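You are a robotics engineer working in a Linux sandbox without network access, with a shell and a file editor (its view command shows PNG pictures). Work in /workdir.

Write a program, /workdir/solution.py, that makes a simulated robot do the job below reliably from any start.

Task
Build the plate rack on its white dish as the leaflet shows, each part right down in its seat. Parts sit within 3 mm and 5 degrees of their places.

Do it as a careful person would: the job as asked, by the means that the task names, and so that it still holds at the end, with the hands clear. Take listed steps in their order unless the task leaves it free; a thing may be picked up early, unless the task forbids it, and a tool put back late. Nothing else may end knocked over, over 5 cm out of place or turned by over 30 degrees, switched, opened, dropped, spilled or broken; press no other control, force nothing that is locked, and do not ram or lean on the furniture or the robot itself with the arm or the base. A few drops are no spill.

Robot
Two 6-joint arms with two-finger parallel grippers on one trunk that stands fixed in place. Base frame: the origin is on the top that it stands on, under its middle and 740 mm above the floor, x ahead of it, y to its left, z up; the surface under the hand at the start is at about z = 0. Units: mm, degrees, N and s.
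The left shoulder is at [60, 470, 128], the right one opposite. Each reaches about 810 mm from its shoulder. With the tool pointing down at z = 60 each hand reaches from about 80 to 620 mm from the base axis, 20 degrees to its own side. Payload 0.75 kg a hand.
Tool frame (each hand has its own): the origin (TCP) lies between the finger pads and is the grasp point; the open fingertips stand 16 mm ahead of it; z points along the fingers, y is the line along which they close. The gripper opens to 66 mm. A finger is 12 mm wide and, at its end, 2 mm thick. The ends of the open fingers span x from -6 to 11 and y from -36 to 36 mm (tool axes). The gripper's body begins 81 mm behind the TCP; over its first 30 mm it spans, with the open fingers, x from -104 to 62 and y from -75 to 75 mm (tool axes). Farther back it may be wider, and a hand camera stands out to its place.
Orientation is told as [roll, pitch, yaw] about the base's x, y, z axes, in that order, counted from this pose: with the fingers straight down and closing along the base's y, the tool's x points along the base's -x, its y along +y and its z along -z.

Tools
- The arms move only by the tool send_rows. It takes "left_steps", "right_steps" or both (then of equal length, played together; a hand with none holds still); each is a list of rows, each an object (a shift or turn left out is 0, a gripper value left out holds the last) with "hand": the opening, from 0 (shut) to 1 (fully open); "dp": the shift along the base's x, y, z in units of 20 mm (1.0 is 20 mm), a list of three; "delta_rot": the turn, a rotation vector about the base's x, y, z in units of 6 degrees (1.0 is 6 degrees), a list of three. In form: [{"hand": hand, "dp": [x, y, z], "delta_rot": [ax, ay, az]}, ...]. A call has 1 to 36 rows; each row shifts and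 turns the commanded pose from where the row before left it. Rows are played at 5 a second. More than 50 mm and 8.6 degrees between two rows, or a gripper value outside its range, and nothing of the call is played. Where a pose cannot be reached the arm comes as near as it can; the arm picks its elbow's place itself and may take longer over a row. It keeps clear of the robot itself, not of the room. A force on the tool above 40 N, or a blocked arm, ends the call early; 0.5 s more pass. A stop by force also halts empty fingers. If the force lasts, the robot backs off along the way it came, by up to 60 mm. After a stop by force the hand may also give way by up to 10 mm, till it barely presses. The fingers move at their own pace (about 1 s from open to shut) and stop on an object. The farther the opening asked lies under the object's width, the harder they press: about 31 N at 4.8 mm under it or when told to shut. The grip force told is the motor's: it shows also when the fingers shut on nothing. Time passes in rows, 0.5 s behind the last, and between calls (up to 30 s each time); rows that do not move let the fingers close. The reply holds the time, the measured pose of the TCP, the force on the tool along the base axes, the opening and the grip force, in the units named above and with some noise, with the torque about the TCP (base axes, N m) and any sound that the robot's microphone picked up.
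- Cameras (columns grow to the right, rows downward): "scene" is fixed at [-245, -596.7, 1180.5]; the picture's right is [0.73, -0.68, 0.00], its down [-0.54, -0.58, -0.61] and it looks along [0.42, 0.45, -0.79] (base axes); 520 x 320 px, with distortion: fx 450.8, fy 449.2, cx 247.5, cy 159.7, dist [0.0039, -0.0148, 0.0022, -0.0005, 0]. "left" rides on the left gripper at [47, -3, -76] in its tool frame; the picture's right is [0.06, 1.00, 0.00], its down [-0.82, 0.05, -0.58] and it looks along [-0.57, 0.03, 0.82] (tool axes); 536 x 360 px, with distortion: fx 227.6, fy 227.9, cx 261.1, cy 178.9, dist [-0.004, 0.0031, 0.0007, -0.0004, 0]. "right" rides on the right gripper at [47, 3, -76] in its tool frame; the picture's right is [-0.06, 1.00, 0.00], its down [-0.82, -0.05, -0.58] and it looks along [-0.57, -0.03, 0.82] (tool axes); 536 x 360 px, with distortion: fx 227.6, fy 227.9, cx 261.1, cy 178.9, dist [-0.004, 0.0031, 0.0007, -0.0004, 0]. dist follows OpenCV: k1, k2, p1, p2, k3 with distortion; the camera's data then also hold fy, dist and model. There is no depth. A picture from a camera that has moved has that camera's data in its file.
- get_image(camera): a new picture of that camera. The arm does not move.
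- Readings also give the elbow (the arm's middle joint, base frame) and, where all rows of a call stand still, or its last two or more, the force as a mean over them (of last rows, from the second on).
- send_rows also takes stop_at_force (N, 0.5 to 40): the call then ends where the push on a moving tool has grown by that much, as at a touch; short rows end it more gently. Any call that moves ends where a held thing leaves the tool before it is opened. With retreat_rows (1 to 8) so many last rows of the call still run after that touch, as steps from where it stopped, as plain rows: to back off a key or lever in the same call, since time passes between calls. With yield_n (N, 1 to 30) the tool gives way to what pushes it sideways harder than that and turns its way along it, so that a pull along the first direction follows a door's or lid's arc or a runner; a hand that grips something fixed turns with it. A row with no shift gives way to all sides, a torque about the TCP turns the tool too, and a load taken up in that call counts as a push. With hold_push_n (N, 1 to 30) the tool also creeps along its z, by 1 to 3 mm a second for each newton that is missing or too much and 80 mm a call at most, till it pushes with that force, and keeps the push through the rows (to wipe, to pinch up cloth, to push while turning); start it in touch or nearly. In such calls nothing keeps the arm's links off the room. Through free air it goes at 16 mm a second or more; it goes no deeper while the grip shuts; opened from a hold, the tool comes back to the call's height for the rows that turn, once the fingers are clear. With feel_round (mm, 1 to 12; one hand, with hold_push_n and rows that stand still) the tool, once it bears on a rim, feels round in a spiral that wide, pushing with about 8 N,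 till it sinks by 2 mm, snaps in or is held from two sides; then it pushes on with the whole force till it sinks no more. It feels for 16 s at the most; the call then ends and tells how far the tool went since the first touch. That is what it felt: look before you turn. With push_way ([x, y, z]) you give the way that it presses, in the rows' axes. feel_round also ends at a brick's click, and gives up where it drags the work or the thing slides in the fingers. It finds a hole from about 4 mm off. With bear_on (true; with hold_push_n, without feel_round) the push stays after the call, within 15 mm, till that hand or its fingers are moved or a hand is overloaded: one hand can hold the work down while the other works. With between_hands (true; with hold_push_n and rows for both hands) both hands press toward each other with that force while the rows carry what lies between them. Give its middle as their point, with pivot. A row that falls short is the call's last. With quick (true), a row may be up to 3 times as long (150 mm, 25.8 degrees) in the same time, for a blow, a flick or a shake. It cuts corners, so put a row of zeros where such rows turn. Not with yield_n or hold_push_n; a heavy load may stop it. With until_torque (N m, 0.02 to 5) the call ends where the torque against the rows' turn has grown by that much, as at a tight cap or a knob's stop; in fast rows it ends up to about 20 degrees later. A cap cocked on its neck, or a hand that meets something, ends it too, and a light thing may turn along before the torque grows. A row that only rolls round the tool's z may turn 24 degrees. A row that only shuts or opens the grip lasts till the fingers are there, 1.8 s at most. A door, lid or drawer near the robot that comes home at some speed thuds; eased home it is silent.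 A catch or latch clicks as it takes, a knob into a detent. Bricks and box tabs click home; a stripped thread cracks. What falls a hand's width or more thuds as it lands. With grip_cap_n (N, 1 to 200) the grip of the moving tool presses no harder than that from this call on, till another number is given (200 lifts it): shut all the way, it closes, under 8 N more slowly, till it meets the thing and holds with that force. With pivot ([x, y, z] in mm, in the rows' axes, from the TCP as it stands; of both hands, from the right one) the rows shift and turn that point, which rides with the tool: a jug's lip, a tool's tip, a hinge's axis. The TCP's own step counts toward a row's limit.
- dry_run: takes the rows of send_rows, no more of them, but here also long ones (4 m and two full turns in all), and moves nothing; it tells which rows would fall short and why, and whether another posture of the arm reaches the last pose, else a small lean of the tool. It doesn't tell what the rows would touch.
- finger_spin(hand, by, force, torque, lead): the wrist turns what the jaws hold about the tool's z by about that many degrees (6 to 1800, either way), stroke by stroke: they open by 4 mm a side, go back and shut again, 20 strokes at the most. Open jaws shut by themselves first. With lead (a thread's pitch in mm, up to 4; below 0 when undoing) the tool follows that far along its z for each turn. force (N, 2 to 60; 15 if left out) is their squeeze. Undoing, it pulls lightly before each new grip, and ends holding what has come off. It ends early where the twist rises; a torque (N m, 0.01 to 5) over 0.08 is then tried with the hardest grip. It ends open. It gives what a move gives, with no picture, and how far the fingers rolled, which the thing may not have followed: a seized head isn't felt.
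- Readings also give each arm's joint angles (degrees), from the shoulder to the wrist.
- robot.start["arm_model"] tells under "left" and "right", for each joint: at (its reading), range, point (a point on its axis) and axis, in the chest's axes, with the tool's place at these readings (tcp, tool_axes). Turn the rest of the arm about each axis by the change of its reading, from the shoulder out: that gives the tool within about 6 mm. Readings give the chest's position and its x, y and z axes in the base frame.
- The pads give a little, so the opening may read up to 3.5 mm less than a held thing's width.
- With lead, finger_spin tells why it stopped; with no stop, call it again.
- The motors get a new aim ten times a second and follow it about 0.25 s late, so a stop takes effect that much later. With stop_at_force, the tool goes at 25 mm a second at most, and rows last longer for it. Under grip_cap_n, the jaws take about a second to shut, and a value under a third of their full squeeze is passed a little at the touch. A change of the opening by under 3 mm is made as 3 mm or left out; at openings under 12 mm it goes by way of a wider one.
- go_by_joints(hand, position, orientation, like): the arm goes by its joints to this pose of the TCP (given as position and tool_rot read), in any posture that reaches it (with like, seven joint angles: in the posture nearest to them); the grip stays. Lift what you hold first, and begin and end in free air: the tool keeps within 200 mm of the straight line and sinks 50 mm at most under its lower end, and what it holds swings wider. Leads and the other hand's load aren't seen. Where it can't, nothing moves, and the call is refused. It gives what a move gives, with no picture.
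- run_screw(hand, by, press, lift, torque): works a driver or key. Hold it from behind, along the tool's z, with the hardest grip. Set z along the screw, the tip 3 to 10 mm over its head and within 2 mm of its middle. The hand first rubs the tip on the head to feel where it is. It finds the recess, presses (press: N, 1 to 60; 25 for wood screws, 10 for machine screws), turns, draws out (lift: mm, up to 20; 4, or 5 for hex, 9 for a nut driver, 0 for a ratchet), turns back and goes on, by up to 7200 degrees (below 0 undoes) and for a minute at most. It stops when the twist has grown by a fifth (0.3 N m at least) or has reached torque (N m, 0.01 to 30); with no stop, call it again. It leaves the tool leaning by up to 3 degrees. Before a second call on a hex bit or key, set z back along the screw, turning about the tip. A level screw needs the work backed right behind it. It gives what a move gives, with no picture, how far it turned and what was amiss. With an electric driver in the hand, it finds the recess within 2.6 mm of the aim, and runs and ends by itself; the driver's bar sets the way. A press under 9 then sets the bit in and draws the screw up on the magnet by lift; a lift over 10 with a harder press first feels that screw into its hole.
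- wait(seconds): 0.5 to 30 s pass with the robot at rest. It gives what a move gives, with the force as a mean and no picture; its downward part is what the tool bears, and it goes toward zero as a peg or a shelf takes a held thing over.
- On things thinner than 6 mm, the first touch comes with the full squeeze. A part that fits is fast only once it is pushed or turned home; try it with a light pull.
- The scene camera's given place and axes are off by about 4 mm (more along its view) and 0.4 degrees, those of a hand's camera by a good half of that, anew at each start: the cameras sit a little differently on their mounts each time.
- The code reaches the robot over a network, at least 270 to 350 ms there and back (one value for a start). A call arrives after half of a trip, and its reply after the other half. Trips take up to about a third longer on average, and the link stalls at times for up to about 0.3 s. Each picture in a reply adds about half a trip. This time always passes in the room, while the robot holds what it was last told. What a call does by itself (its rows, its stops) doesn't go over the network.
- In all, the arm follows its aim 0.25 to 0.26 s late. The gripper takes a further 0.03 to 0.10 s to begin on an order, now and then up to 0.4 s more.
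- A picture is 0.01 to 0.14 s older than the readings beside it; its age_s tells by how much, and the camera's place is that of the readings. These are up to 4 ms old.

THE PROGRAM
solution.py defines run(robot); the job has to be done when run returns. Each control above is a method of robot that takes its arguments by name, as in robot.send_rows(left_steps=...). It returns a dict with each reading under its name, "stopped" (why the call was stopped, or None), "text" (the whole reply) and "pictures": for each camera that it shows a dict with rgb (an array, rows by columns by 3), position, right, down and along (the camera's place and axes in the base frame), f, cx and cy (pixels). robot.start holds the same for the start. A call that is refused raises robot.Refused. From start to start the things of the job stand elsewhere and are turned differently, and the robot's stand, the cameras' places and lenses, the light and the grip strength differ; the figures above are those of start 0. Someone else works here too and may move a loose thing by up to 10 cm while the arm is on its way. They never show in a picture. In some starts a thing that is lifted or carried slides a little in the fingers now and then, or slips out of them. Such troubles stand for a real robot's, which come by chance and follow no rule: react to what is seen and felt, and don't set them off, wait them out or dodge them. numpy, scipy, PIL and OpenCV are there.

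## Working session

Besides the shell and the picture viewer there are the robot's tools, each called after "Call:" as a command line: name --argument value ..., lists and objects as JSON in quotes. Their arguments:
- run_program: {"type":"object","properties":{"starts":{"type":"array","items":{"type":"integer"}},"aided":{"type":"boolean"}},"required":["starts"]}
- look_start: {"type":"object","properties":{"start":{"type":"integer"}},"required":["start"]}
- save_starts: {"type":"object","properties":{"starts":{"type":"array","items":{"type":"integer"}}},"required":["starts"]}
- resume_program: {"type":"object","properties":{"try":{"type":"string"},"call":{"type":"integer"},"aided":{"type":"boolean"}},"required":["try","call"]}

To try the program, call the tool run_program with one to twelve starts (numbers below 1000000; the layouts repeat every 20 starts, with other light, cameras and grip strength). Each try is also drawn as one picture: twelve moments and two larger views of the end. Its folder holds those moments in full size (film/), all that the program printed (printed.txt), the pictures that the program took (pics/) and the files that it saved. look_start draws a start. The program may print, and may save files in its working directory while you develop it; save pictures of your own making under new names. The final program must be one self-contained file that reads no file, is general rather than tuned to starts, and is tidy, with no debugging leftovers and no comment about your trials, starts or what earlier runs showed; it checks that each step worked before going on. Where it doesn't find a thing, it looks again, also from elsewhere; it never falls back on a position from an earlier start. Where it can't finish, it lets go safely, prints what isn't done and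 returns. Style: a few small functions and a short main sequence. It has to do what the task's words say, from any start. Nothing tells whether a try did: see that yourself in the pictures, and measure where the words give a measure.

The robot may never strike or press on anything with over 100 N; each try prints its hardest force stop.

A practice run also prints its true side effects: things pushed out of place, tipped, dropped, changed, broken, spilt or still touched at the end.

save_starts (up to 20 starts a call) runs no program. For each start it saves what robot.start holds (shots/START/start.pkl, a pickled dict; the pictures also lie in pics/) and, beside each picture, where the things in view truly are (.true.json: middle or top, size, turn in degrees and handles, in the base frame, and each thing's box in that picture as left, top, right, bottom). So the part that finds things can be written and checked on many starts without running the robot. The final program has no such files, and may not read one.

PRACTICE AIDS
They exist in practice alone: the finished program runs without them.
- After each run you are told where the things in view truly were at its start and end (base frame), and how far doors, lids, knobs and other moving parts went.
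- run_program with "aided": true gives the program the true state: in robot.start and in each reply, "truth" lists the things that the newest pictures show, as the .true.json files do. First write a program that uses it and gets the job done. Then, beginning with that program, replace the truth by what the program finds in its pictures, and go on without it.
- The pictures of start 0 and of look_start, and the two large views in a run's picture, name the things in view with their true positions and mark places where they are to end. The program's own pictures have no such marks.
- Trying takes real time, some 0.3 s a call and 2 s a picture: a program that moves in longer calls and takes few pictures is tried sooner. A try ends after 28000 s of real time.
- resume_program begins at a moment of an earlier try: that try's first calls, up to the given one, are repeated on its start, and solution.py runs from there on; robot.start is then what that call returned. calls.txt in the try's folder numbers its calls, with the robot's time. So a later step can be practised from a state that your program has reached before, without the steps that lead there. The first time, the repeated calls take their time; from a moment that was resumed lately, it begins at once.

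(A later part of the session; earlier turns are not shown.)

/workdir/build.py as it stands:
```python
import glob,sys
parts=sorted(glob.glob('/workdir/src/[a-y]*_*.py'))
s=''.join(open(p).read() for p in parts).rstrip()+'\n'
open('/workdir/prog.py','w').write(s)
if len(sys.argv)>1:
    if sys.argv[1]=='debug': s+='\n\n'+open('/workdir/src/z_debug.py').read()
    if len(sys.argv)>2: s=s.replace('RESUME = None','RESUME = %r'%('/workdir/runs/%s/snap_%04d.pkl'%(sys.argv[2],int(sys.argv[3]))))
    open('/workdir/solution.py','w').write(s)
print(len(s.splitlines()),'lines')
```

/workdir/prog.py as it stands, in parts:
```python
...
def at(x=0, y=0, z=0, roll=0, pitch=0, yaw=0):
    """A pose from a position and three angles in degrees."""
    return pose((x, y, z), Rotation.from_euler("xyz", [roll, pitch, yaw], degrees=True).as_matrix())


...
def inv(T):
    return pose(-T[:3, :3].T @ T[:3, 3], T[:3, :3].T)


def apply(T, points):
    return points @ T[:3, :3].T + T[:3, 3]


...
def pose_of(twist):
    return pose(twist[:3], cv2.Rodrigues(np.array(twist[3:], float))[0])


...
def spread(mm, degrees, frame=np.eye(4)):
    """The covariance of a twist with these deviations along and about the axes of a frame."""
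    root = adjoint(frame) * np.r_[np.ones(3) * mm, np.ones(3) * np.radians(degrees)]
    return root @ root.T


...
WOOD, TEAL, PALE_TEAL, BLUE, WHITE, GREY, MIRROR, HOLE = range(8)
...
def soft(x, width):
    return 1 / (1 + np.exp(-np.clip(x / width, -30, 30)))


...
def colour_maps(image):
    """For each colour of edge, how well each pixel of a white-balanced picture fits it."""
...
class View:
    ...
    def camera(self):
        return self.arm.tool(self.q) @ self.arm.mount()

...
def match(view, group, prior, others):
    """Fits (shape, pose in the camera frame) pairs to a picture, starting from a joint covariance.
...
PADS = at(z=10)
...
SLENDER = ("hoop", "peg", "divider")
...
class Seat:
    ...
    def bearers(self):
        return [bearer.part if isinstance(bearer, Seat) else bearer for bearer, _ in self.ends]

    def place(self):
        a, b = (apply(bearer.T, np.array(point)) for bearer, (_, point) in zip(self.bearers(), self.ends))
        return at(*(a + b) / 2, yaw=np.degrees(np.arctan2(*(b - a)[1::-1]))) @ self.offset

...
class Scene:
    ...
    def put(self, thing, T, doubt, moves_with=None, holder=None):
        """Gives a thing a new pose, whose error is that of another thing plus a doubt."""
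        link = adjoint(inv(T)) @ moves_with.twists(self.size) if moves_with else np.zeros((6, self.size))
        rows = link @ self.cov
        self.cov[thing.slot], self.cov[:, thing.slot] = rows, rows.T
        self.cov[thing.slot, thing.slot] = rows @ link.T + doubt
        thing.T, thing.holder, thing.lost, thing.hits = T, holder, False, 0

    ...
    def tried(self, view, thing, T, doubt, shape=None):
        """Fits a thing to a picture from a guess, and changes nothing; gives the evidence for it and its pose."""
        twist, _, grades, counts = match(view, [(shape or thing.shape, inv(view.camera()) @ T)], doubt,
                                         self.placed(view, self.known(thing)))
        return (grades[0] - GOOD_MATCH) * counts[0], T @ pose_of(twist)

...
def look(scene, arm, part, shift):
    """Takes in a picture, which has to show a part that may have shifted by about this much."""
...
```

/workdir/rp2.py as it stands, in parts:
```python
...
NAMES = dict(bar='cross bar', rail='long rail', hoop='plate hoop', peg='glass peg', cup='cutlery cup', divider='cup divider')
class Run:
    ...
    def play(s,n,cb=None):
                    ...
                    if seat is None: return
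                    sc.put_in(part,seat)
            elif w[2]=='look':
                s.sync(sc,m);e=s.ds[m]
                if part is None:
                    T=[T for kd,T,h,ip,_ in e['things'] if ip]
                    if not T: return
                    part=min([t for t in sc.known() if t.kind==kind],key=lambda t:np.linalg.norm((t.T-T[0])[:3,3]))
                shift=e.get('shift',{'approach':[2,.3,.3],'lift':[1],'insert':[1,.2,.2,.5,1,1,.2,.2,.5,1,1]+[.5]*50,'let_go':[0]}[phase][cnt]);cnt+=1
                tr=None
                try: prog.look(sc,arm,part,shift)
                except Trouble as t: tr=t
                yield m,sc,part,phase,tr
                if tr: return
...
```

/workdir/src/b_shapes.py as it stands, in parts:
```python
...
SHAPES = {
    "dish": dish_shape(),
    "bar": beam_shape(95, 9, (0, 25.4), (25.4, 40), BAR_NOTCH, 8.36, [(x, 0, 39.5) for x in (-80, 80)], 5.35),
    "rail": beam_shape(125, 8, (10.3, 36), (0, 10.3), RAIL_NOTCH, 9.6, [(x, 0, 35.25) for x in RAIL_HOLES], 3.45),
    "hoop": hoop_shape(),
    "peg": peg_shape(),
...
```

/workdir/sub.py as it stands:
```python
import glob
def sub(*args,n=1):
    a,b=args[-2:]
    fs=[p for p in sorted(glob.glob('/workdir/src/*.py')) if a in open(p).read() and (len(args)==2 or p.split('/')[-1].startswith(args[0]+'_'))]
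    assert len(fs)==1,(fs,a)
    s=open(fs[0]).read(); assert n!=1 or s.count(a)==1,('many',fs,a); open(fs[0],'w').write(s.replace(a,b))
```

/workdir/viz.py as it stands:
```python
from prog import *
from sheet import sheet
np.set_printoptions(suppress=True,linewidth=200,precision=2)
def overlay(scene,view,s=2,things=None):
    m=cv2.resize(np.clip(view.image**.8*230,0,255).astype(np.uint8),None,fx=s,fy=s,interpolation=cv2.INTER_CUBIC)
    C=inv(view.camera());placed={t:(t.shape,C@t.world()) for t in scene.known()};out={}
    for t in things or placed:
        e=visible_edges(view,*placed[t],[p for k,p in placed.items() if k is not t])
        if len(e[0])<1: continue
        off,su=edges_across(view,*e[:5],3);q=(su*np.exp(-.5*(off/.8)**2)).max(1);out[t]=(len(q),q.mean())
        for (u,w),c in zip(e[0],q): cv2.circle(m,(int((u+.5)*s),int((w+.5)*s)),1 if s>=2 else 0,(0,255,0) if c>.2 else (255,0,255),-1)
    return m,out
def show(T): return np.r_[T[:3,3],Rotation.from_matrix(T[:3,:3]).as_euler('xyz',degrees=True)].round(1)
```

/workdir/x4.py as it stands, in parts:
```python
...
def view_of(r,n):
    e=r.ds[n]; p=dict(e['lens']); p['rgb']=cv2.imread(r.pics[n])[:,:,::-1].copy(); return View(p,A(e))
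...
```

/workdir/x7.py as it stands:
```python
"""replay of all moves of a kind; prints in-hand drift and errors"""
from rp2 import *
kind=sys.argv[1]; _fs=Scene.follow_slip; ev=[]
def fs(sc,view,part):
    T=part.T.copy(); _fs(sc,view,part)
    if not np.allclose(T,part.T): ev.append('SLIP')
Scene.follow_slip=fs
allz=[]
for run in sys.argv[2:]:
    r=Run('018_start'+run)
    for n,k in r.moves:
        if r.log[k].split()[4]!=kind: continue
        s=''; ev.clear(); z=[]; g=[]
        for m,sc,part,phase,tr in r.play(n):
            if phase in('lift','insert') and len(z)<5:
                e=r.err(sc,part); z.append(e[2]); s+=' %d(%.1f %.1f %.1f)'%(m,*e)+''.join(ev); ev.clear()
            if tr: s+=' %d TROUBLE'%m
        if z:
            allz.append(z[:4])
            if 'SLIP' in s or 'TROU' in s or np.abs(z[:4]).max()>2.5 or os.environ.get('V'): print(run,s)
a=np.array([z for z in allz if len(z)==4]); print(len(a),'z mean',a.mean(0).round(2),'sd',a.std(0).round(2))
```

View /workdir/v/m.jpg

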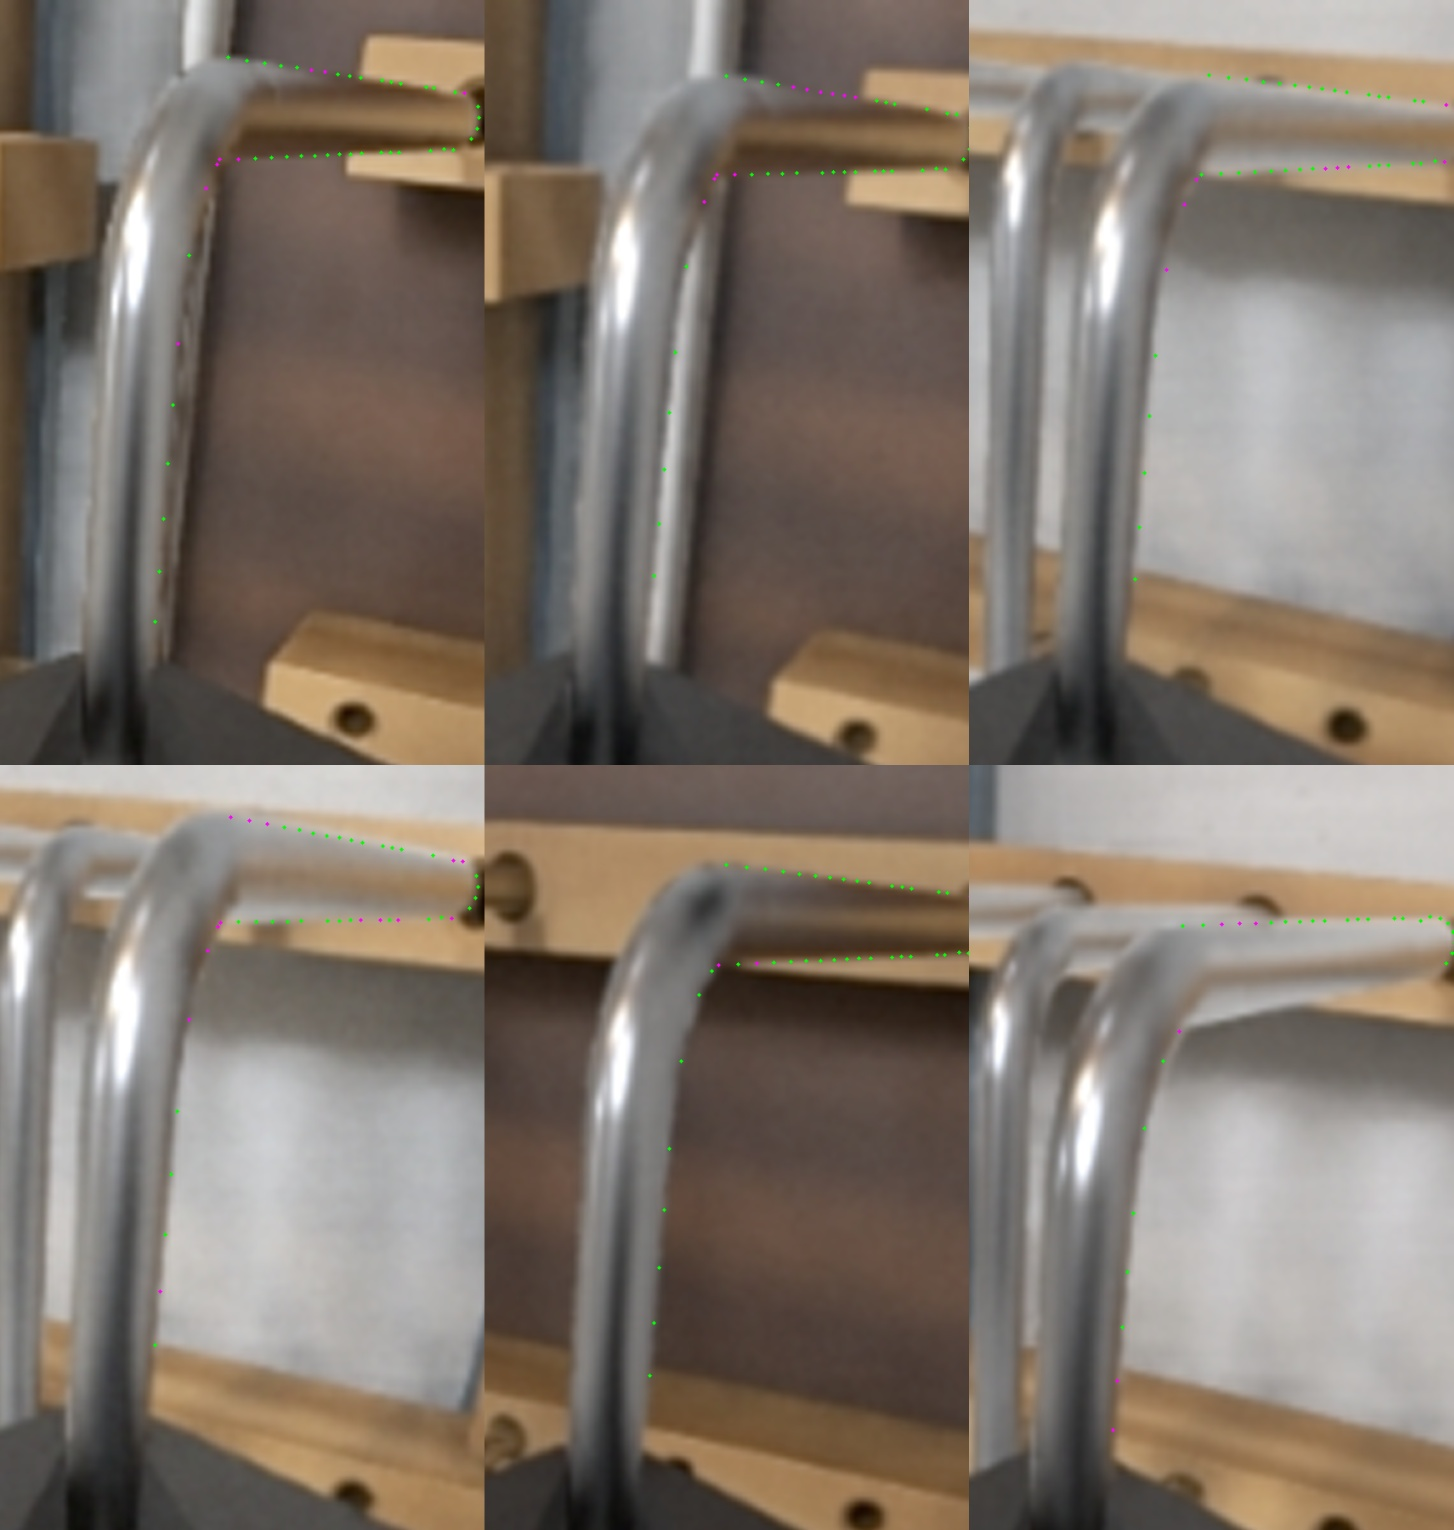

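```bash
cd /workdir && export OMP_NUM_THREADS=1; python - <<'E'
from sub import sub
sub("boxes = [(-46, 46, -2.7, 2.7, 93.3, 98.7)]","boxes = [(-40, 40, -2.3, 2.3, 93.7, 98.3)]")
sub("boxes.append((x - 2.7, x + 2.7, -2.7, 2.7, 0, 93))","boxes.append((x - 2.3, x + 2.3, -2.3, 2.3, 0, 90))")
E
python build.py; (python x7.py hoop 24 28 31 32 33 > v/a.txt) & python x4.py 24 28 31 32 33 34 36 39;  python x7.py hoop 34 36 37 39; wait; cat v/a.txt
```

```text
1559 lines
('rack', 0) 68 grade 0.23 0.30 0.34 n 99 dy 0.36 0.59 0.91 decoy 0.10 0.21 0.29
('rack', 0.3) 25 grade 0.33 0.34 0.36 n 83 dy 0.24 0.41 0.45 decoy 0.12 0.16 0.22
('rack', 2) 25 grade 0.25 0.30 0.33 n 99 dy 0.23 0.46 0.55 decoy 0.13 0.22 0.29
('stand', 0.3) 37 grade 0.37 0.42 0.46 n 82 dy 0.38 0.79 1.22 decoy 0.07 0.08 0.08
('stand', 2) 37 grade 0.36 0.40 0.43 n 95 dy 0.36 0.89 1.25 decoy 0.05 0.06 0.08
('stand1', 0.3) 7 grade 0.36 0.40 0.45 n 75 dy 0.61 1.00 1.04 decoy 0.13 0.16 0.17
('stand1', 2) 7 grade 0.26 0.27 0.31 n 95 dy 1.15 3.66 3.82 decoy 0.15 0.19 0.23
34  196(-0.0 2.4 2.5) 198(0.9 -0.6 -1.0) 200(1.2 -0.3 0.1) 202(0.8 -0.7 0.1) 204(0.7 0.8 -0.1)
34  362(-0.2 2.9 -0.0) 364(0.6 -1.7 -2.1) 368(0.4 -1.6 -2.5) 370(0.3 -1.7 -2.4) 373(0.1 -1.1 -2.3)
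34  399(0.9 0.2 2.2) 401(0.7 0.5 2.4) 405(0.2 -0.4 2.7) 407(0.0 0.1 2.5) 412(0.5 0.4 2.7)
36  183(-0.5 1.3 0.4) 185(-0.0 -1.2 -2.1) 189(0.9 -0.8 -2.5) 194(0.3 -0.9 -2.6) 197(0.0 -0.8 -3.3)
36  216(0.1 0.6 0.5) 218(0.4 -1.7 -2.8) 220(0.2 -1.1 -2.9) 225(0.6 -1.0 -2.8) 230(0.5 -1.7 -2.6)
36  333(-0.0 2.0 6.2) 335(0.5 0.7 4.5) 338(0.5 1.2 4.9) 340(0.2 0.7 4.2) 344(-0.0 0.2 4.4)
36  380(-0.7 2.8 0.5) 382(0.7 -0.6 -2.7) 387(0.9 -1.6 -2.4) 390(0.3 -1.1 -2.2) 393(0.9 -1.2 -4.8)
37  157(-0.3 1.5 0.5) 159(-0.3 -1.1 -2.2) 161(-0.4 -1.3 -2.6) 164(-0.1 -1.3 -2.5) 166(-0.3 -1.2 -2.0)
37  184(-0.3 2.1 0.3) 186(-0.2 -1.2 -2.9) 188(0.3 -1.0 -2.3) 190(0.4 -1.7 -2.2) 193(0.6 -1.9 -3.4)
37  295(-0.3 3.1 -1.1) 297(0.7 -0.7 -2.9) 299(0.6 -1.5 -3.0) 301(0.2 -1.7 -3.0) 303(-0.2 -1.6 -2.5)
39  229(-0.8 2.4 -0.2) 231(0.2 -0.9 -2.7) 233(0.4 -0.4 -3.3) 236(0.5 -0.9 -3.6) 238(0.2 -0.8 -3.9)
39  284(-0.2 2.9 -0.8) 286(0.2 -0.5 -3.2) 290(0.5 -1.0 -2.6) 292(0.6 -0.7 -3.3) 294(0.5 -1.2 -2.6)
39  312(0.5 0.7 -1.5) 314(0.4 1.4 4.0) 317(-0.2 1.1 3.3) 319(-0.3 1.0 4.1) 322(0.1 0.4 3.9)
25 z mean [ 0.75 -0.94 -0.92 -1.03] sd [1.47 2.06 2.07 2.08]
24  153(-0.1 1.8 -0.1) 155(0.2 -1.8 -3.0) 157(0.5 -1.5 -2.7) 160(0.3 -1.6 -3.3) 166(1.0 -2.3 -2.9)
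24  185(-0.9 1.0 -0.2) 187(-0.3 -1.6 -3.3) 191(0.6 -1.5 -2.9) 193(0.6 -1.3 -2.6) 196(0.1 -1.8 -3.0)
24  214(-0.9 0.6 0.7) 216(-0.3 -1.8 -2.8) 220(0.6 -1.6 -2.7) 222(0.4 -1.5 -2.7) 224(-0.0 -2.0 -3.5)
24  242(-0.7 1.5 0.7) 244(0.2 -1.2 -3.0) 247(0.2 -1.6 -3.2) 250(0.4 -1.4 -2.7) 253(0.1 -1.5 -3.2)
24  270(-0.0 -0.7 -0.7) 272(0.5 -1.9 -2.5) 274(-0.1 -3.7 -2.3) 276(0.1 -3.5 -2.3) 278(0.6 -5.5 -3.0) 328 TROUBLE
28  244(-0.2 0.2 -1.0) 246(-1.2 -1.5 -2.7) 248(-0.7 -1.8 -2.0) 250(-1.0 -1.4 -2.5) 252(-0.6 -2.0 -3.3)
31  195(0.2 2.2 0.7) 197(0.9 -1.6 -2.6) 199(1.0 -1.2 -3.1) 202(0.7 -2.0 -2.6) 205(0.4 -2.0 -2.6)
31  222(-0.1 0.7 -0.3) 224(0.6 -1.6 -2.5) 226(1.0 -1.7 -3.0) 229(0.3 -1.8 -2.3) 231(0.4 -2.2 -2.4)
31  249(-0.0 1.9 -1.0) 251(0.4 -1.7 -2.6) 254(1.1 -1.8 -2.4) 256(0.5 -1.7 -2.1) 258(0.3 -0.7 -2.2)
32  145(0.4 2.2 1.0) 147(0.5 -1.4 -2.5) 151(0.6 -1.6 -2.3) 153(0.2 -0.8 -2.5) 155(0.1 -1.1 -2.3)
32  189(0.0 1.9 0.3) 191(-0.1 -1.3 -2.0) 195(0.8 -0.8 -2.6) 198(0.7 -1.4 -2.5) 200(-0.0 -1.6 -2.2)
32  219(-0.3 2.6 -0.1) 221(0.8 -1.1 -2.3) 223(0.3 -1.4 -2.6) 225(0.4 -0.9 -3.5) 228(0.2 -0.8 -3.1)
32  246(0.2 0.8 -1.2) 248(0.6 -1.6 -2.6) 250(0.1 -1.0 -3.0) 252(0.4 -1.1 -2.7) 254(0.7 -1.3 -3.1)
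32  287(-0.1 -0.2 -1.4) 289(0.6 -1.1 -2.6) 292(0.4 -1.1 -2.0) 294(0.6 -1.1 -1.7) 299(0.5 -1.1 -1.8)
32  319(-0.1 3.8 0.5) 321(1.1 -1.1 -1.8) 323(0.7 -0.7 -2.3) 325(0.7 -0.5 -2.7) 328(1.0 -1.1 -2.6)
33  147(-0.1 1.9 -0.7) 149(1.0 -1.9 -3.1) 152(1.4 -2.1 -2.5) 157(0.9 -2.2 -3.1) 159(0.9 -1.9 -3.1)
33  192(0.2 4.2 4.8) 194(1.2 -0.1 2.3) 198(0.6 0.2 2.6) 200(0.7 -0.1 2.3) 202(0.7 0.2 2.7)
33  262(0.7 0.7 -0.7) 264(0.8 -0.8 -2.3) 266(1.2 -1.2 -3.2) 268(0.5 -1.3 -2.4) 270(0.5 -1.7 -2.6)
33  287(0.2 3.0 -0.6) 289(1.1 -1.3 -2.3) 291(1.6 -1.3 -2.7) 296(1.1 -1.1 -3.0) 298(1.6 -1.4 -2.3)
26 z mean [ 0.26 -2.06 -1.99 -2.09] sd [1.25 1.09 1.24 1.11]
```

```bash
cd /workdir && export OMP_NUM_THREADS=1; python - <<'E'
from sub import sub
sub('''            turns = np.array([0.7 if self.kind == "hoop" else 0.2, 1.5, 0.2])
            return spread(amount * np.array([1, 0.1, 1]), amount * turns, inv(self.T) @ PADS)''',
'''            slide, roll = (0.15, 1) if self.kind == "hoop" else (1, 0.2)
            return spread(amount * np.array([1, 0.1, slide]), amount * np.array([roll, 1.5, 0.2]), inv(self.T) @ PADS)''')
sub('''                   for depth, turn in product((0, 9, 18), (-12, 0, 12))]''','''                   for depth, turn in product([0] if part.kind == "hoop" else (0, 9, 18), (-12, 0, 12))]''')
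sub('''if merit > 1.25 * max(self.tried(view, part, now, play)[0], 0) + 3:''','''if merit > 1.35 * max(self.tried(view, part, now, play)[0], 0) + 3:''')
sub('''spread((1, 0.5, 1), (0.5, 1, 0.5), grip.tool), holder=arm)''','''spread(0.5, 0.5, grip.tool), holder=arm)''')
sub('''    look(scene, arm, part, 1)
    slip = twist_of''','''    look(scene, arm, part, 1.3)
    slip = twist_of''')
sub('''        lean = (2, 1, 0.4) if part.kind in SLENDER else 0.3
        self.put(part, seat.place(), spread((0.7, 0.6, 0.8), lean), seat.bearers()[0])''','''        height, lean = (0.2, (2, 1, 0.4)) if part.kind in SLENDER else (0.8, 0.3)
        self.put(part, seat.place(), spread((0.7, 0.6, height), lean), seat.bearers()[0])''')
E
python build.py; sed -i "s/shift=e.get('shift',{/shift=1.3 if phase=='lift' else e.get('shift',{/" rp2.py; (python x7.py hoop 24 28 31 32 33 > v/a.txt) &  python x7.py hoop 34 36 37 39; wait; cat v/a.txt
```

```text
1559 lines
34  399(1.0 0.3 2.2) 401(0.7 0.6 2.3) 405(0.2 -0.3 2.6) 407(0.0 -0.1 2.0) 412(0.5 0.4 2.5)
36  333(0.0 2.0 6.1) 335(0.5 0.9 4.6)SLIP 338(0.5 1.3 5.0) 340(0.2 0.9 4.5) 344(-0.0 0.3 4.5)
37  295(-0.3 2.7 -1.9) 297(0.7 -1.0 -3.8) 299(0.6 -1.7 -3.7) 301(0.2 -1.8 -3.6) 303(-0.2 -1.7 -3.0)
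39  229(-0.8 2.5 -0.0) 231(0.2 -0.8 -2.4) 233(0.4 -0.3 -2.9) 236(0.5 -0.8 -3.3) 238(0.2 -0.6 -3.4)
39  312(0.5 0.9 -1.2) 314(0.4 1.4 4.0) 317(-0.2 1.0 3.1) 319(-0.3 1.0 3.8) 322(0.1 0.3 3.7)
25 z mean [ 0.84 -0.83 -0.78 -0.89] sd [1.44 1.91 1.9  1.89]
24  153(-0.1 2.0 0.4) 155(0.2 -1.4 -2.1) 157(0.5 -1.1 -2.0) 160(0.3 -1.2 -2.7) 166(1.0 -1.9 -2.2)
24  270(-0.0 -0.7 -0.8) 272(0.5 -1.8 -2.5) 274(-0.1 -3.6 -2.3) 276(0.1 -3.5 -2.4) 278(0.6 -5.6 -3.4)
28  190(-0.3 1.4 1.8) 192(-0.3 -1.5 -0.6) 195(-0.0 -1.1 -0.1) 199(0.1 -1.4 -0.6) 201(-0.0 -2.0 -0.0) 203 TROUBLE
31  222(-0.1 0.9 0.2) 224(0.5 -1.4 -2.1) 226(0.9 -1.6 -2.6) 229(0.3 -1.6 -1.8) 231(0.3 -2.2 -2.1)
31  249(-0.0 1.7 -1.5) 251(0.5 -1.9 -3.3) 254(1.2 -2.1 -3.1) 256(0.6 -2.0 -3.0) 258(0.3 -1.1 -3.1)
32  219(-0.3 2.6 0.1) 221(0.8 -1.0 -1.9) 223(0.3 -1.3 -2.1) 225(0.4 -0.8 -3.1) 228(0.2 -0.7 -2.6)
32  287(-0.0 -0.2 -1.5) 289(0.6 -1.2 -2.8) 292(0.4 -1.2 -2.3) 294(0.6 -1.2 -2.1) 299(0.5 -1.3 -2.3)
32  319(-0.1 3.7 0.1) 321(1.1 -1.1 -1.7) 323(0.7 -0.7 -2.1) 325(0.7 -0.4 -2.5) 328(0.9 -1.0 -2.2)
33  147(-0.1 2.0 -0.4) 149(0.9 -1.9 -3.1) 152(1.4 -2.1 -2.5) 157(0.9 -2.2 -3.1) 159(0.9 -1.9 -3.1)
33  192(0.2 4.1 4.1) 194(1.2 -0.3 1.8) 198(0.6 0.0 2.1) 200(0.7 -0.3 1.8) 202(0.7 -0.2 1.8)
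33  262(0.7 0.8 -0.3) 264(0.8 -0.7 -1.9) 266(1.2 -1.1 -2.9) 268(0.5 -1.2 -2.1) 270(0.5 -1.6 -2.1)
33  287(0.2 3.0 -0.6) 289(1.1 -1.3 -2.4) 291(1.6 -1.3 -2.7) 296(1.1 -1.1 -2.9) 298(1.6 -1.3 -2.1)
26 z mean [ 0.5  -1.61 -1.56 -1.66] sd [1.18 1.01 1.13 1.06]
```

```bash
cd /workdir && export OMP_NUM_THREADS=1; cat > x9.py <<'E'
"""true in-hand slides: true centre in the estimated tool frame"""
from rp2 import *
for run in sorted(glob.glob('runs/018_*'))+sorted(glob.glob('runs/017_*')):
    r=Run(run[5:]); seqs=[]; last=None
    for n,e in sorted(r.ds.items()):
        H=[(kd,T) for kd,T,h,ip,_ in e['things'] if h]
        P=[(kd,T) for kd,T,h,ip,_ in e['things'] if ip]
        if not P: continue
        kd,T=P[0]; dish=[U for k,U,*_ in e['things'] if k=='dish'][0]; D=at(305.5,0,16)@inv(dish)
        tr=e['truth']; tr=tr['things'] if isinstance(tr,dict) else tr or []
        c=apply(D@T,SHAPES[kd].size*(0,0,.5)); xs=[x for x in tr if x['name']==NAMES[kd]]
        if not xs: continue
        x=min(xs,key=lambda x:np.linalg.norm(c-x['centre'])); dz=x['centre'][2]-(D@e['tool'])[2,3]
        if H:
            if not seqs or seqs[-1][2]!='open': seqs.append([n,kd,'open',[last]])
            seqs[-1][3].append(dz)
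        else:
            if seqs: seqs[-1][2]='done'
            last=dz
    out=[]
    for n,kd,_,z in seqs:
        z=np.array(z[:5],float)
        if len(z)>3:
            d=np.diff(z[1:]); 
            if z[1]-z[0]<-3 or d.min()<-2.5: out.append('%s@%d %s'%(kd,n,(z[1:]-z[0]).round(0).astype(int)))
    print(run[5:],len(seqs),'; '.join(out))
E
python x9.py
```

```text
018_start22 0 
018_start24 11 rail@97 [-4 -5 -6 -6]
018_start27 6 
018_start28 8 
018_start31 18 
018_start32 18 peg@553 [-4 -4 -4 -4]
018_start33 17 peg@471 [-4 -3 -2 -3]
018_start34 20 bar@73 [ -2 -57 -57 -57]; bar@102 [ 0 -6 -6 -6]
018_start36 18 rail@153 [5 1 3 3]; hoop@333 [-4 -3 -3 -2]; cup@641 [ -8 -12 -12 -12]
018_start37 18 
018_start38 19 rail@145 [ 0  0  0 -3]
018_start39 18 bar@38 [ 2 -3 -3 -3]; hoop@312 [ 1 -4 -3 -4]; peg@407 [-3 -3 -2 -2]; peg@491 [-3 -3 -3 -2]
017_start0 17 
017_start10 18 
017_start14 19 bar@38 [ 0 -5 -5 -5]; bar@86 [ -2 -56 -56 -55]; bar@121 [-1 -9 -9 -9]; rail@153 [-5 -6 -5 -5]
017_start3 17 bar@77 [-2 -7 -7 -7]
```

```bash
cd /workdir && export OMP_NUM_THREADS=1; cat > y1.py <<'E'
"""grades of held / standing hoops and decoys under variants of the colour maps"""
from x4 import *
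import prog
cases=[]
for run in '24 27 28 31 32 33 34 36 38 39'.split():
    r=Run('018_start'+run); k=0
    for n,e in sorted(r.ds.items()):
        part=[(T,h) for kd,T,h,ip,_ in e['things'] if ip and kd=='hoop']
        if not part or (run=='28' and n>262) or (run=='24' and n>270) or (run=='27' and n>181): continue
        k+=1
        T,h=part[0]; dish=[U for kd,U,*_ in e['things'] if kd=='dish'][0]; loc=inv(dish)@T
        key=('held' if h else 'free')+('_stand' if loc[1,3]>190 else '_rack')+('1' if 190<loc[1,3]<240 and not h else '')+('_in' if h and loc[2,3]<50 and loc[1,3]<190 else '')
        if k%3 and key not in('free_stand1','held_rack_in'): continue
        if key.startswith('free_stand'): T=at(*T[:3,3],yaw=np.degrees(np.arctan2(T[1,0],T[0,0])))
        v=view_of(r,n); C=inv(v.camera())
        cases.append((key,v,C,T,[(SHAPES[kd],C@U) for kd,U,h,ip,_ in e['things'] if not ip]))
def ev(name):
    res={}
    for key,v,C,T,others in cases:
        v.colours=prog.colour_maps(v.image); P=spread((.9,.8,.3),(1,1,.6))
        tw,_,g,c=match(v,[(SHAPES['hoop'],C@T)],P,others); top=(T@pose_of(tw)@at(z=96)-T@at(z=96))[1,3]
        dec=match(v,[(SHAPES['hoop'],C@at(y=15*(-1)**len(res.get(key,[])))@T)],P,others)[2][0]
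        res.setdefault(key,[]).append((g[0],dec,abs(top)))
    print(name)
    for key in sorted(res):
        a=np.array(res[key]); f=lambda x,p:' '.join('%.2f'%y for y in np.percentile(x,p))
        print('  %-13s %3d'%(key,len(a)),'grade',f(a[:,0],[0,10,50]),'decoy',f(a[:,1],[50,90,100]),'dy',f(a[:,2],[50,100]))
cm=prog.colour_maps
if __name__=='__main__':
    ev('now')
    def c2(image):
        m=cm(image); m[GREY]=np.maximum(m[GREY],0.55*m[MIRROR]); return m
    prog.colour_maps=c2; ev('floor')
    def c3(image):
        m=cm(image); red,green,blue=np.moveaxis(image,2,0)
        m[GREY]=soft(0.25*green+0.01-abs(red-blue),0.02)*soft(green-.18,.03)*(1-m[TEAL]); m[MIRROR]=np.maximum(m[GREY],.75*soft(red-.12,.025)); return m
    prog.colour_maps=c3; ev('wider')
E
time python y1.py
```

```text
now
  free_rack      54 grade 0.25 0.31 0.34 decoy 0.06 0.17 0.27 dy 0.06 0.35
  free_stand     44 grade 0.31 0.39 0.43 decoy 0.06 0.08 0.08 dy 0.36 1.37
  free_stand1    24 grade 0.25 0.28 0.37 decoy 0.07 0.15 0.25 dy 0.60 3.80
  held_rack      54 grade 0.25 0.30 0.34 decoy 0.10 0.21 0.25 dy 0.09 0.37
  held_rack_in  104 grade 0.20 0.27 0.33 decoy 0.07 0.14 0.29 dy 0.10 2.00
  held_stand     15 grade 0.25 0.28 0.39 decoy 0.06 0.14 0.25 dy 0.14 0.19
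floor
  free_rack      54 grade 0.25 0.31 0.35 decoy 0.07 0.20 0.26 dy 0.06 0.33
  free_stand     44 grade 0.31 0.38 0.40 decoy 0.07 0.08 0.21 dy 0.35 1.37
  free_stand1    24 grade 0.26 0.27 0.37 decoy 0.07 0.15 0.24 dy 0.60 4.08
  held_rack      54 grade 0.25 0.30 0.34 decoy 0.10 0.21 0.25 dy 0.09 0.33
  held_rack_in  104 grade 0.21 0.28 0.33 decoy 0.08 0.15 0.29 dy 0.10 1.98
  held_stand     15 grade 0.26 0.28 0.37 decoy 0.06 0.16 0.25 dy 0.13 0.19
wider
  free_rack      54 grade 0.26 0.33 0.37 decoy 0.06 0.20 0.28 dy 0.06 0.32
  free_stand     44 grade 0.34 0.41 0.45 decoy 0.07 0.08 0.10 dy 0.36 1.37
  free_stand1    24 grade 0.26 0.28 0.38 decoy 0.08 0.17 0.25 dy 0.63 4.17
  held_rack      54 grade 0.26 0.31 0.37 decoy 0.10 0.21 0.25 dy 0.08 0.35
  held_rack_in  104 grade 0.23 0.30 0.35 decoy 0.07 0.15 0.26 dy 0.10 1.69
  held_stand     15 grade 0.30 0.32 0.41 decoy 0.06 0.14 0.26 dy 0.15 2.92
real	1m11.864s
user	1m6.943s
sys	0m4.742s
```

```bash
cd /workdir && wc -l src/*.py && cat src/a_geometry.py src/b_shapes.py
```

```text
  101 src/a_geometry.py
  167 src/b_shapes.py
  284 src/c_vision.py
  195 src/d_arm.py
  116 src/da_seats.py
  221 src/e_scene.py
  161 src/f_moves.py
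  314 src/g_skills.py
  112 src/z_debug.py
 1671 total
"""Builds the plate rack on its dish in the leaflet's order: bars, rails, hoops, pegs, cup, divider.

Every thing has an edge model that is matched in the hand cameras' pictures.  One Kalman filter holds
the poses of all things together with the errors of both arms, so each picture both places the things
and calibrates the arm that took it.  Units are mm and radians, unless a name says degrees.
"""
from collections import namedtuple
from functools import lru_cache
from itertools import chain, islice, product

import cv2
import numpy as np
from scipy.linalg import block_diag
from scipy.spatial.transform import Rotation

AXES = np.eye(3)
BOARD_TOP = 16.0
RANDOM = np.random.default_rng(0)


class Trouble(Exception):
    """A step did not work; the text says what was seen or felt."""


class Impasse(Exception):
    """The job cannot be finished; the text says why."""


def first(entry):
    return entry[0]


# ---------------------------------------------------------------- poses

def pose(position, rotation=AXES):
    T = np.eye(4)
    T[:3, :3], T[:3, 3] = rotation, position
    return T


def at(x=0, y=0, z=0, roll=0, pitch=0, yaw=0):
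    """A pose from a position and three angles in degrees."""
    return pose((x, y, z), Rotation.from_euler("xyz", [roll, pitch, yaw], degrees=True).as_matrix())


def pointing_down(*args, **kwargs):
    """A tool pose, with the angles counted from fingers straight down."""
    return at(*args, **kwargs) @ at(pitch=180)


def framed(position, axes):
    """A pose from three axes that are only nearly square."""
    u, _, vt = np.linalg.svd(np.transpose(axes))
    return pose(position, u @ vt)


def inv(T):
    return pose(-T[:3, :3].T @ T[:3, 3], T[:3, :3].T)


def apply(T, points):
    return points @ T[:3, :3].T + T[:3, 3]


def raised(T, height):
    return pose((0, 0, height)) @ T


def pose_of(twist):
    return pose(twist[:3], cv2.Rodrigues(np.array(twist[3:], float))[0])


def twist_of(T):
    return np.r_[T[:3, 3], Rotation.from_matrix(T[:3, :3]).as_rotvec()]


def step_between(a, b):
    """The shift and the turn, both in base axes, that lead from pose a to pose b."""
    return twist_of(pose(b[:3, 3] - a[:3, 3], b[:3, :3] @ a[:3, :3].T))


def stepped(T, step):
    return pose(T[:3, 3] + step[:3], pose_of(step)[:3, :3] @ T[:3, :3])


def adjoint(T):
    """The matrix that takes a twist from the frame T to the frame that T is given in."""
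    (x, y, z), R = T[:3, 3], T[:3, :3]
    return np.block([[R, np.array([[0, -z, y], [z, 0, -x], [-y, x, 0]]) @ R], [0 * R, R]])


def spread(mm, degrees, frame=np.eye(4)):
    """The covariance of a twist with these deviations along and about the axes of a frame."""
    root = adjoint(frame) * np.r_[np.ones(3) * mm, np.ones(3) * np.radians(degrees)]
    return root @ root.T


def unit(vectors):
    return vectors / (np.linalg.norm(vectors, axis=-1, keepdims=True) + 1e-12)


# ---------------------------------------------------------------- shapes

WOOD, TEAL, PALE_TEAL, BLUE, WHITE, GREY, MIRROR, HOLE = range(8)


def spaced(a, b, step):
    a, b = np.array(a, float), np.array(b, float)
    length = np.linalg.norm(b - a)
    count, margin = max(1, round(length / step)), min(1 / length, 0.4)
    return a + (margin + (1 - 2 * margin) * (np.arange(count) + 0.5) / count)[:, None] * (b - a)


def edge_rows(points, way, face_a, face_b, colour, radius=0, width=0):
    """Edge samples, one a row: point, direction, normals of its two faces, colour, a rod's radius and width."""
    vectors = [np.broadcast_to(v, points.shape) for v in (points, way, face_a, face_b)]
    return np.hstack(vectors + [np.tile([colour, radius, width], (len(points), 1))])


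def box_edges(boxes, colour, steps=(4, 3, 4), above=-1.0):
    """The outer edges of a solid made of boxes (x0, x1, y0, y1, z0, z1)."""
    boxes = np.reshape(boxes, (-1, 3, 2)).astype(float)
    rows = []
    for box, i, side_j, side_k in product(boxes, range(3), (0, 1), (0, 1)):
        j, k = (i + 1) % 3, (i + 2) % 3
        ends = np.zeros((2, 3))
        ends[:, i], ends[:, j], ends[:, k] = box[i], box[j, side_j], box[k, side_k]
        points, a, b = spaced(*ends, steps[i]), AXES[j] * (2 * side_j - 1), AXES[k] * (2 * side_k - 1)
        buried = np.min([box_distance(points + 0.1 * way, boxes) for way in (a + b, a - b, b - a)], axis=0) == 0
        rows.append(edge_rows(points[~buried & (points[:, 2] > above)], AXES[i], a, b, colour))
    return np.vstack(rows)


def rod_edges(path, radius, colour, width=0):
    """The two sides of a rod; with a width, each side only counts where the other one is seen too."""
    return np.vstack([edge_rows(spaced(a, b, 4), side * unit(np.subtract(b, a)), 0, 0, colour, radius, width)
                      for a, b in zip(path, path[1:]) for side in (1, -1)])


def ring_edges(centre, radius, colour, slopes=(90, 180), count=12):
    """A level circle between two faces, whose normals rise from the outward way by these degrees."""
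    angles = (np.arange(count) + 0.5) * 2 * np.pi / count
    out = np.c_[np.cos(angles), np.sin(angles), 0 * angles]
    faces = [np.cos(slope) * out + np.sin(slope) * AXES[2] for slope in np.radians(slopes)]
    return edge_rows(centre + radius * out, np.cross(AXES[2], out), *faces, colour)


def tip_edges(centre, radius, colour):
    """The outline of an upright rod's rounded end."""
    rows = ring_edges(centre, 0, colour, count=16)
    return edge_rows(rows[:, :3], rows[:, 3:6], 0, 0, colour, radius)


def box_distance(points, boxes):
    """How far each point lies from the nearest box."""
    outside = np.maximum(boxes[:, :, 0] - points[:, None], points[:, None] - boxes[:, :, 1])
    return np.linalg.norm(np.maximum(outside, 0), axis=2).min(axis=1)


def walls(x, y, thickness, z0, z1, shift=0.0):
    """Four boxes round an opening of half sizes x and y, shifted along y."""
    X, y0, y1 = x + thickness, shift - y, shift + y
    return [(-X, X, y0 - thickness, y0, z0, z1), (-X, X, y1, y1 + thickness, z0, z1),
            (-X, -x, y0, y1, z0, z1), (x, X, y0, y1, z0, z1)]


class Shape:
    """Edges to match in pictures, and boxes that hide what is behind them; the origin is under the middle."""

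    def __init__(self, edges, boxes):
        self.edges = np.vstack(edges)
        self.boxes = np.reshape(boxes, (-1, 3, 2)).astype(float)
        self.size = self.boxes[:, :, 1].max(axis=0) - self.boxes[:, :, 0].min(axis=0)

    def plus(self, other, T):
        """This shape together with another at a pose that is square to its axes."""
        edges = other.edges[::2] @ block_diag(*[T[:3, :3].T] * 4, AXES) + np.r_[T[:3, 3], np.zeros(12)]
        boxes = np.sort(T[:3, :3] @ other.boxes + T[:3, 3:])
        return Shape([self.edges, edges], np.vstack([self.boxes, boxes]))


DISH_FLOOR, BAR_FRAMES, CUP_FRAME = 6.0, (-61.0, 139.0), -133.2
BAR_NOTCH, BAR_HOLE, RAIL_NOTCH, RAIL_HOLES = 46.0, 80.0, 100.0, np.arange(-75.0, 76, 30)


def dish_shape():
    frames = [box for y in BAR_FRAMES for box in walls(96.3, 9.75, 3.74, DISH_FLOOR, 14, y)]
    frames += walls(66, 28.85, 3.74, DISH_FLOOR, 14, CUP_FRAME)
    return Shape([box_edges(frames, BLUE, (5, 1.7, 4), DISH_FLOOR + 1.5)], frames + walls(102.4, 171, 8.6, 0, 13.8))


def beam_shape(x, y, whole, notched, notch, gap, holes, radius):
    """A wooden beam: one layer of it is whole, the other has two notches, and its top has holes."""
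    spans = [(-x, -notch - gap), (gap - notch, notch - gap), (notch + gap, x)]
    boxes = [(-x, x, -y, y, *whole)] + [(*span, -y, y, *notched) for span in spans]
    return Shape([box_edges(boxes, WOOD)] + [ring_edges(hole, radius, HOLE) for hole in holes], boxes)


def hoop_shape():
    """The steel of the top looks grey, while the legs mirror what is round them."""
    bend = [(36 + 10 * np.sin(a), 0, 86 + 10 * np.cos(a)) for a in np.radians([0, 30, 60, 90])]
    edges = [rod_edges([(-x, y, z) for x, y, z in bend[::-1]] + bend, 2.9, GREY, 5.8)]
    boxes = [(-40, 40, -2.3, 2.3, 93.7, 98.3)]
    for x in (-46, 46):
        edges += [rod_edges([(x, 0, 86), (x, 0, 3)], 2.9, MIRROR), tip_edges((x, 0, 3), 2.9, MIRROR)]
        boxes.append((x - 2.3, x + 2.3, -2.3, 2.3, 0, 90))
    return Shape(edges, boxes)


def cup_shape():
    sides = walls(62.25, 25.25, 2.75, 0, 85)
    ribs = [(x - 1.75, x + 1.75, y - 2.25, y + 2.25, 0, 82.9) for x in (-4.5, 4.5) for y in (-23, 23)]
    sides.append((-62.25, 62.25, -25.25, 25.25, 0, 3.5))
    return Shape([box_edges(sides, TEAL), box_edges(ribs, TEAL, (1.5,) * 3, 82.7)], sides + ribs)


def peg_shape():
    ends = [ring_edges((0, 0, 55 + up * z), radius, PALE_TEAL, up * np.array(slopes), 20)
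            for up in (-1, 1) for z, radius, slopes in ((55, 3.8, (90, 45)), (53.8, 5, (45, 0)))]
    return Shape([rod_edges([(0, 0, 1), (0, 0, 109)], 5, PALE_TEAL)] + ends, [(-3.5, 3.5, -3.5, 3.5, 0, 110)])


def block_shape(colour, *boxes, steps=(4, 3, 4)):
    return Shape([box_edges(boxes, colour, steps)], boxes)


SHAPES = {
    "dish": dish_shape(),
    "bar": beam_shape(95, 9, (0, 25.4), (25.4, 40), BAR_NOTCH, 8.36, [(x, 0, 39.5) for x in (-80, 80)], 5.35),
    "rail": beam_shape(125, 8, (10.3, 36), (0, 10.3), RAIL_NOTCH, 9.6, [(x, 0, 35.25) for x in RAIL_HOLES], 3.45),
    "hoop": hoop_shape(),
    "peg": peg_shape(),
    "cup": cup_shape(),
    "divider": block_shape(WHITE, (-24.5, 24.5, -2, 2, 0, 100), steps=(4, 0.6, 4)),
    "hoop stand": block_shape(WOOD, *[(x - 8.2, x + 8.2, -108.4, 108.4, 0, 31) for x in (-45.8, 45.8)]),
    "peg stand": block_shape(WOOD, (-95, 95, -10, 10, 0, 31)),
    "divider stand": block_shape(WOOD, (-31, 31, -8.9, 8.9, 0, 19.8)),
}
STANDS = {"hoop stand": ("hoop", 27, [at(0, y, 4) for y in range(-90, 91, 36)]),
          "peg stand": ("peg", 27, [at(x, 0, 4) for x in range(-72, 73, 48)]),
          "divider stand": ("divider", 20, [at()])}
LIES = {"bar": [(0, 0), (90, 0), (180, 0), (0, 90)], "rail": [(0, 0), (90, 0), (180, 0), (0, 90)],
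        "cup": [(0, 0), (90, 0), (180, 0), (0, 90)], "peg": [(0, 0), (90, 0)], "hoop": [(90, 0)], "divider": [(90, 0)]}


def resting(kind, roll=0, pitch=0):
    """The pose of a thing that rests on z = 0 with its middle over the origin, turned as one of its LIES tells."""
    size, turn = SHAPES[kind].size, at(roll=roll, pitch=pitch)
    return raised(turn @ at(z=-size[2] / 2), abs(turn[2, :3]) @ size / 2)


def finger_hulls(opening):
    """The corners of the two fingers and their knuckles in the tool frame."""
    back = [(-27, 6.5, -54), (-27, 25, -54), (19, 19, -35)]
    finger = back + [(7.5, 0, 17), (-2.5, 0, 17), (7.5, 2, 17), (19, 4, -35)]
    knuckle = back + [(26.7, 5, -47), (26.4, 23, -45), (27, 25, -50), (24, 24.5, -57), (18, 26, -67), (18, 6, -67)]
    return [np.add(hull, (0, opening / 2, 0)) * (1, side, 1) for hull in (finger, knuckle) for side in (1, -1)]


def hand_boxes(opening):
    """Boxes that hold the fingers, the gripper's body and its camera, in the tool frame."""
    slices = [(-6, 11, 4, 11, 17), (-7, 11, 6, 5, 11), (-9, 12, 8, -1, 5), (-11, 13, 10, -8, -1),
              (-15, 16, 14, -20, -8), (-20, 19, 19, -35, -20), (-30, 28, 26, -81, -35)]
    fingers = [(x0, x1, *sorted([side * opening / 2, side * (opening / 2 + thick)]), z0, z1)
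               for x0, x1, thick, z0, z1 in slices for side in (1, -1)]
    return np.reshape(fingers + [(-104, 62, -75, 75, -240, -81), (30, 72, -25, 25, -120, -66)], (-1, 3, 2))
```

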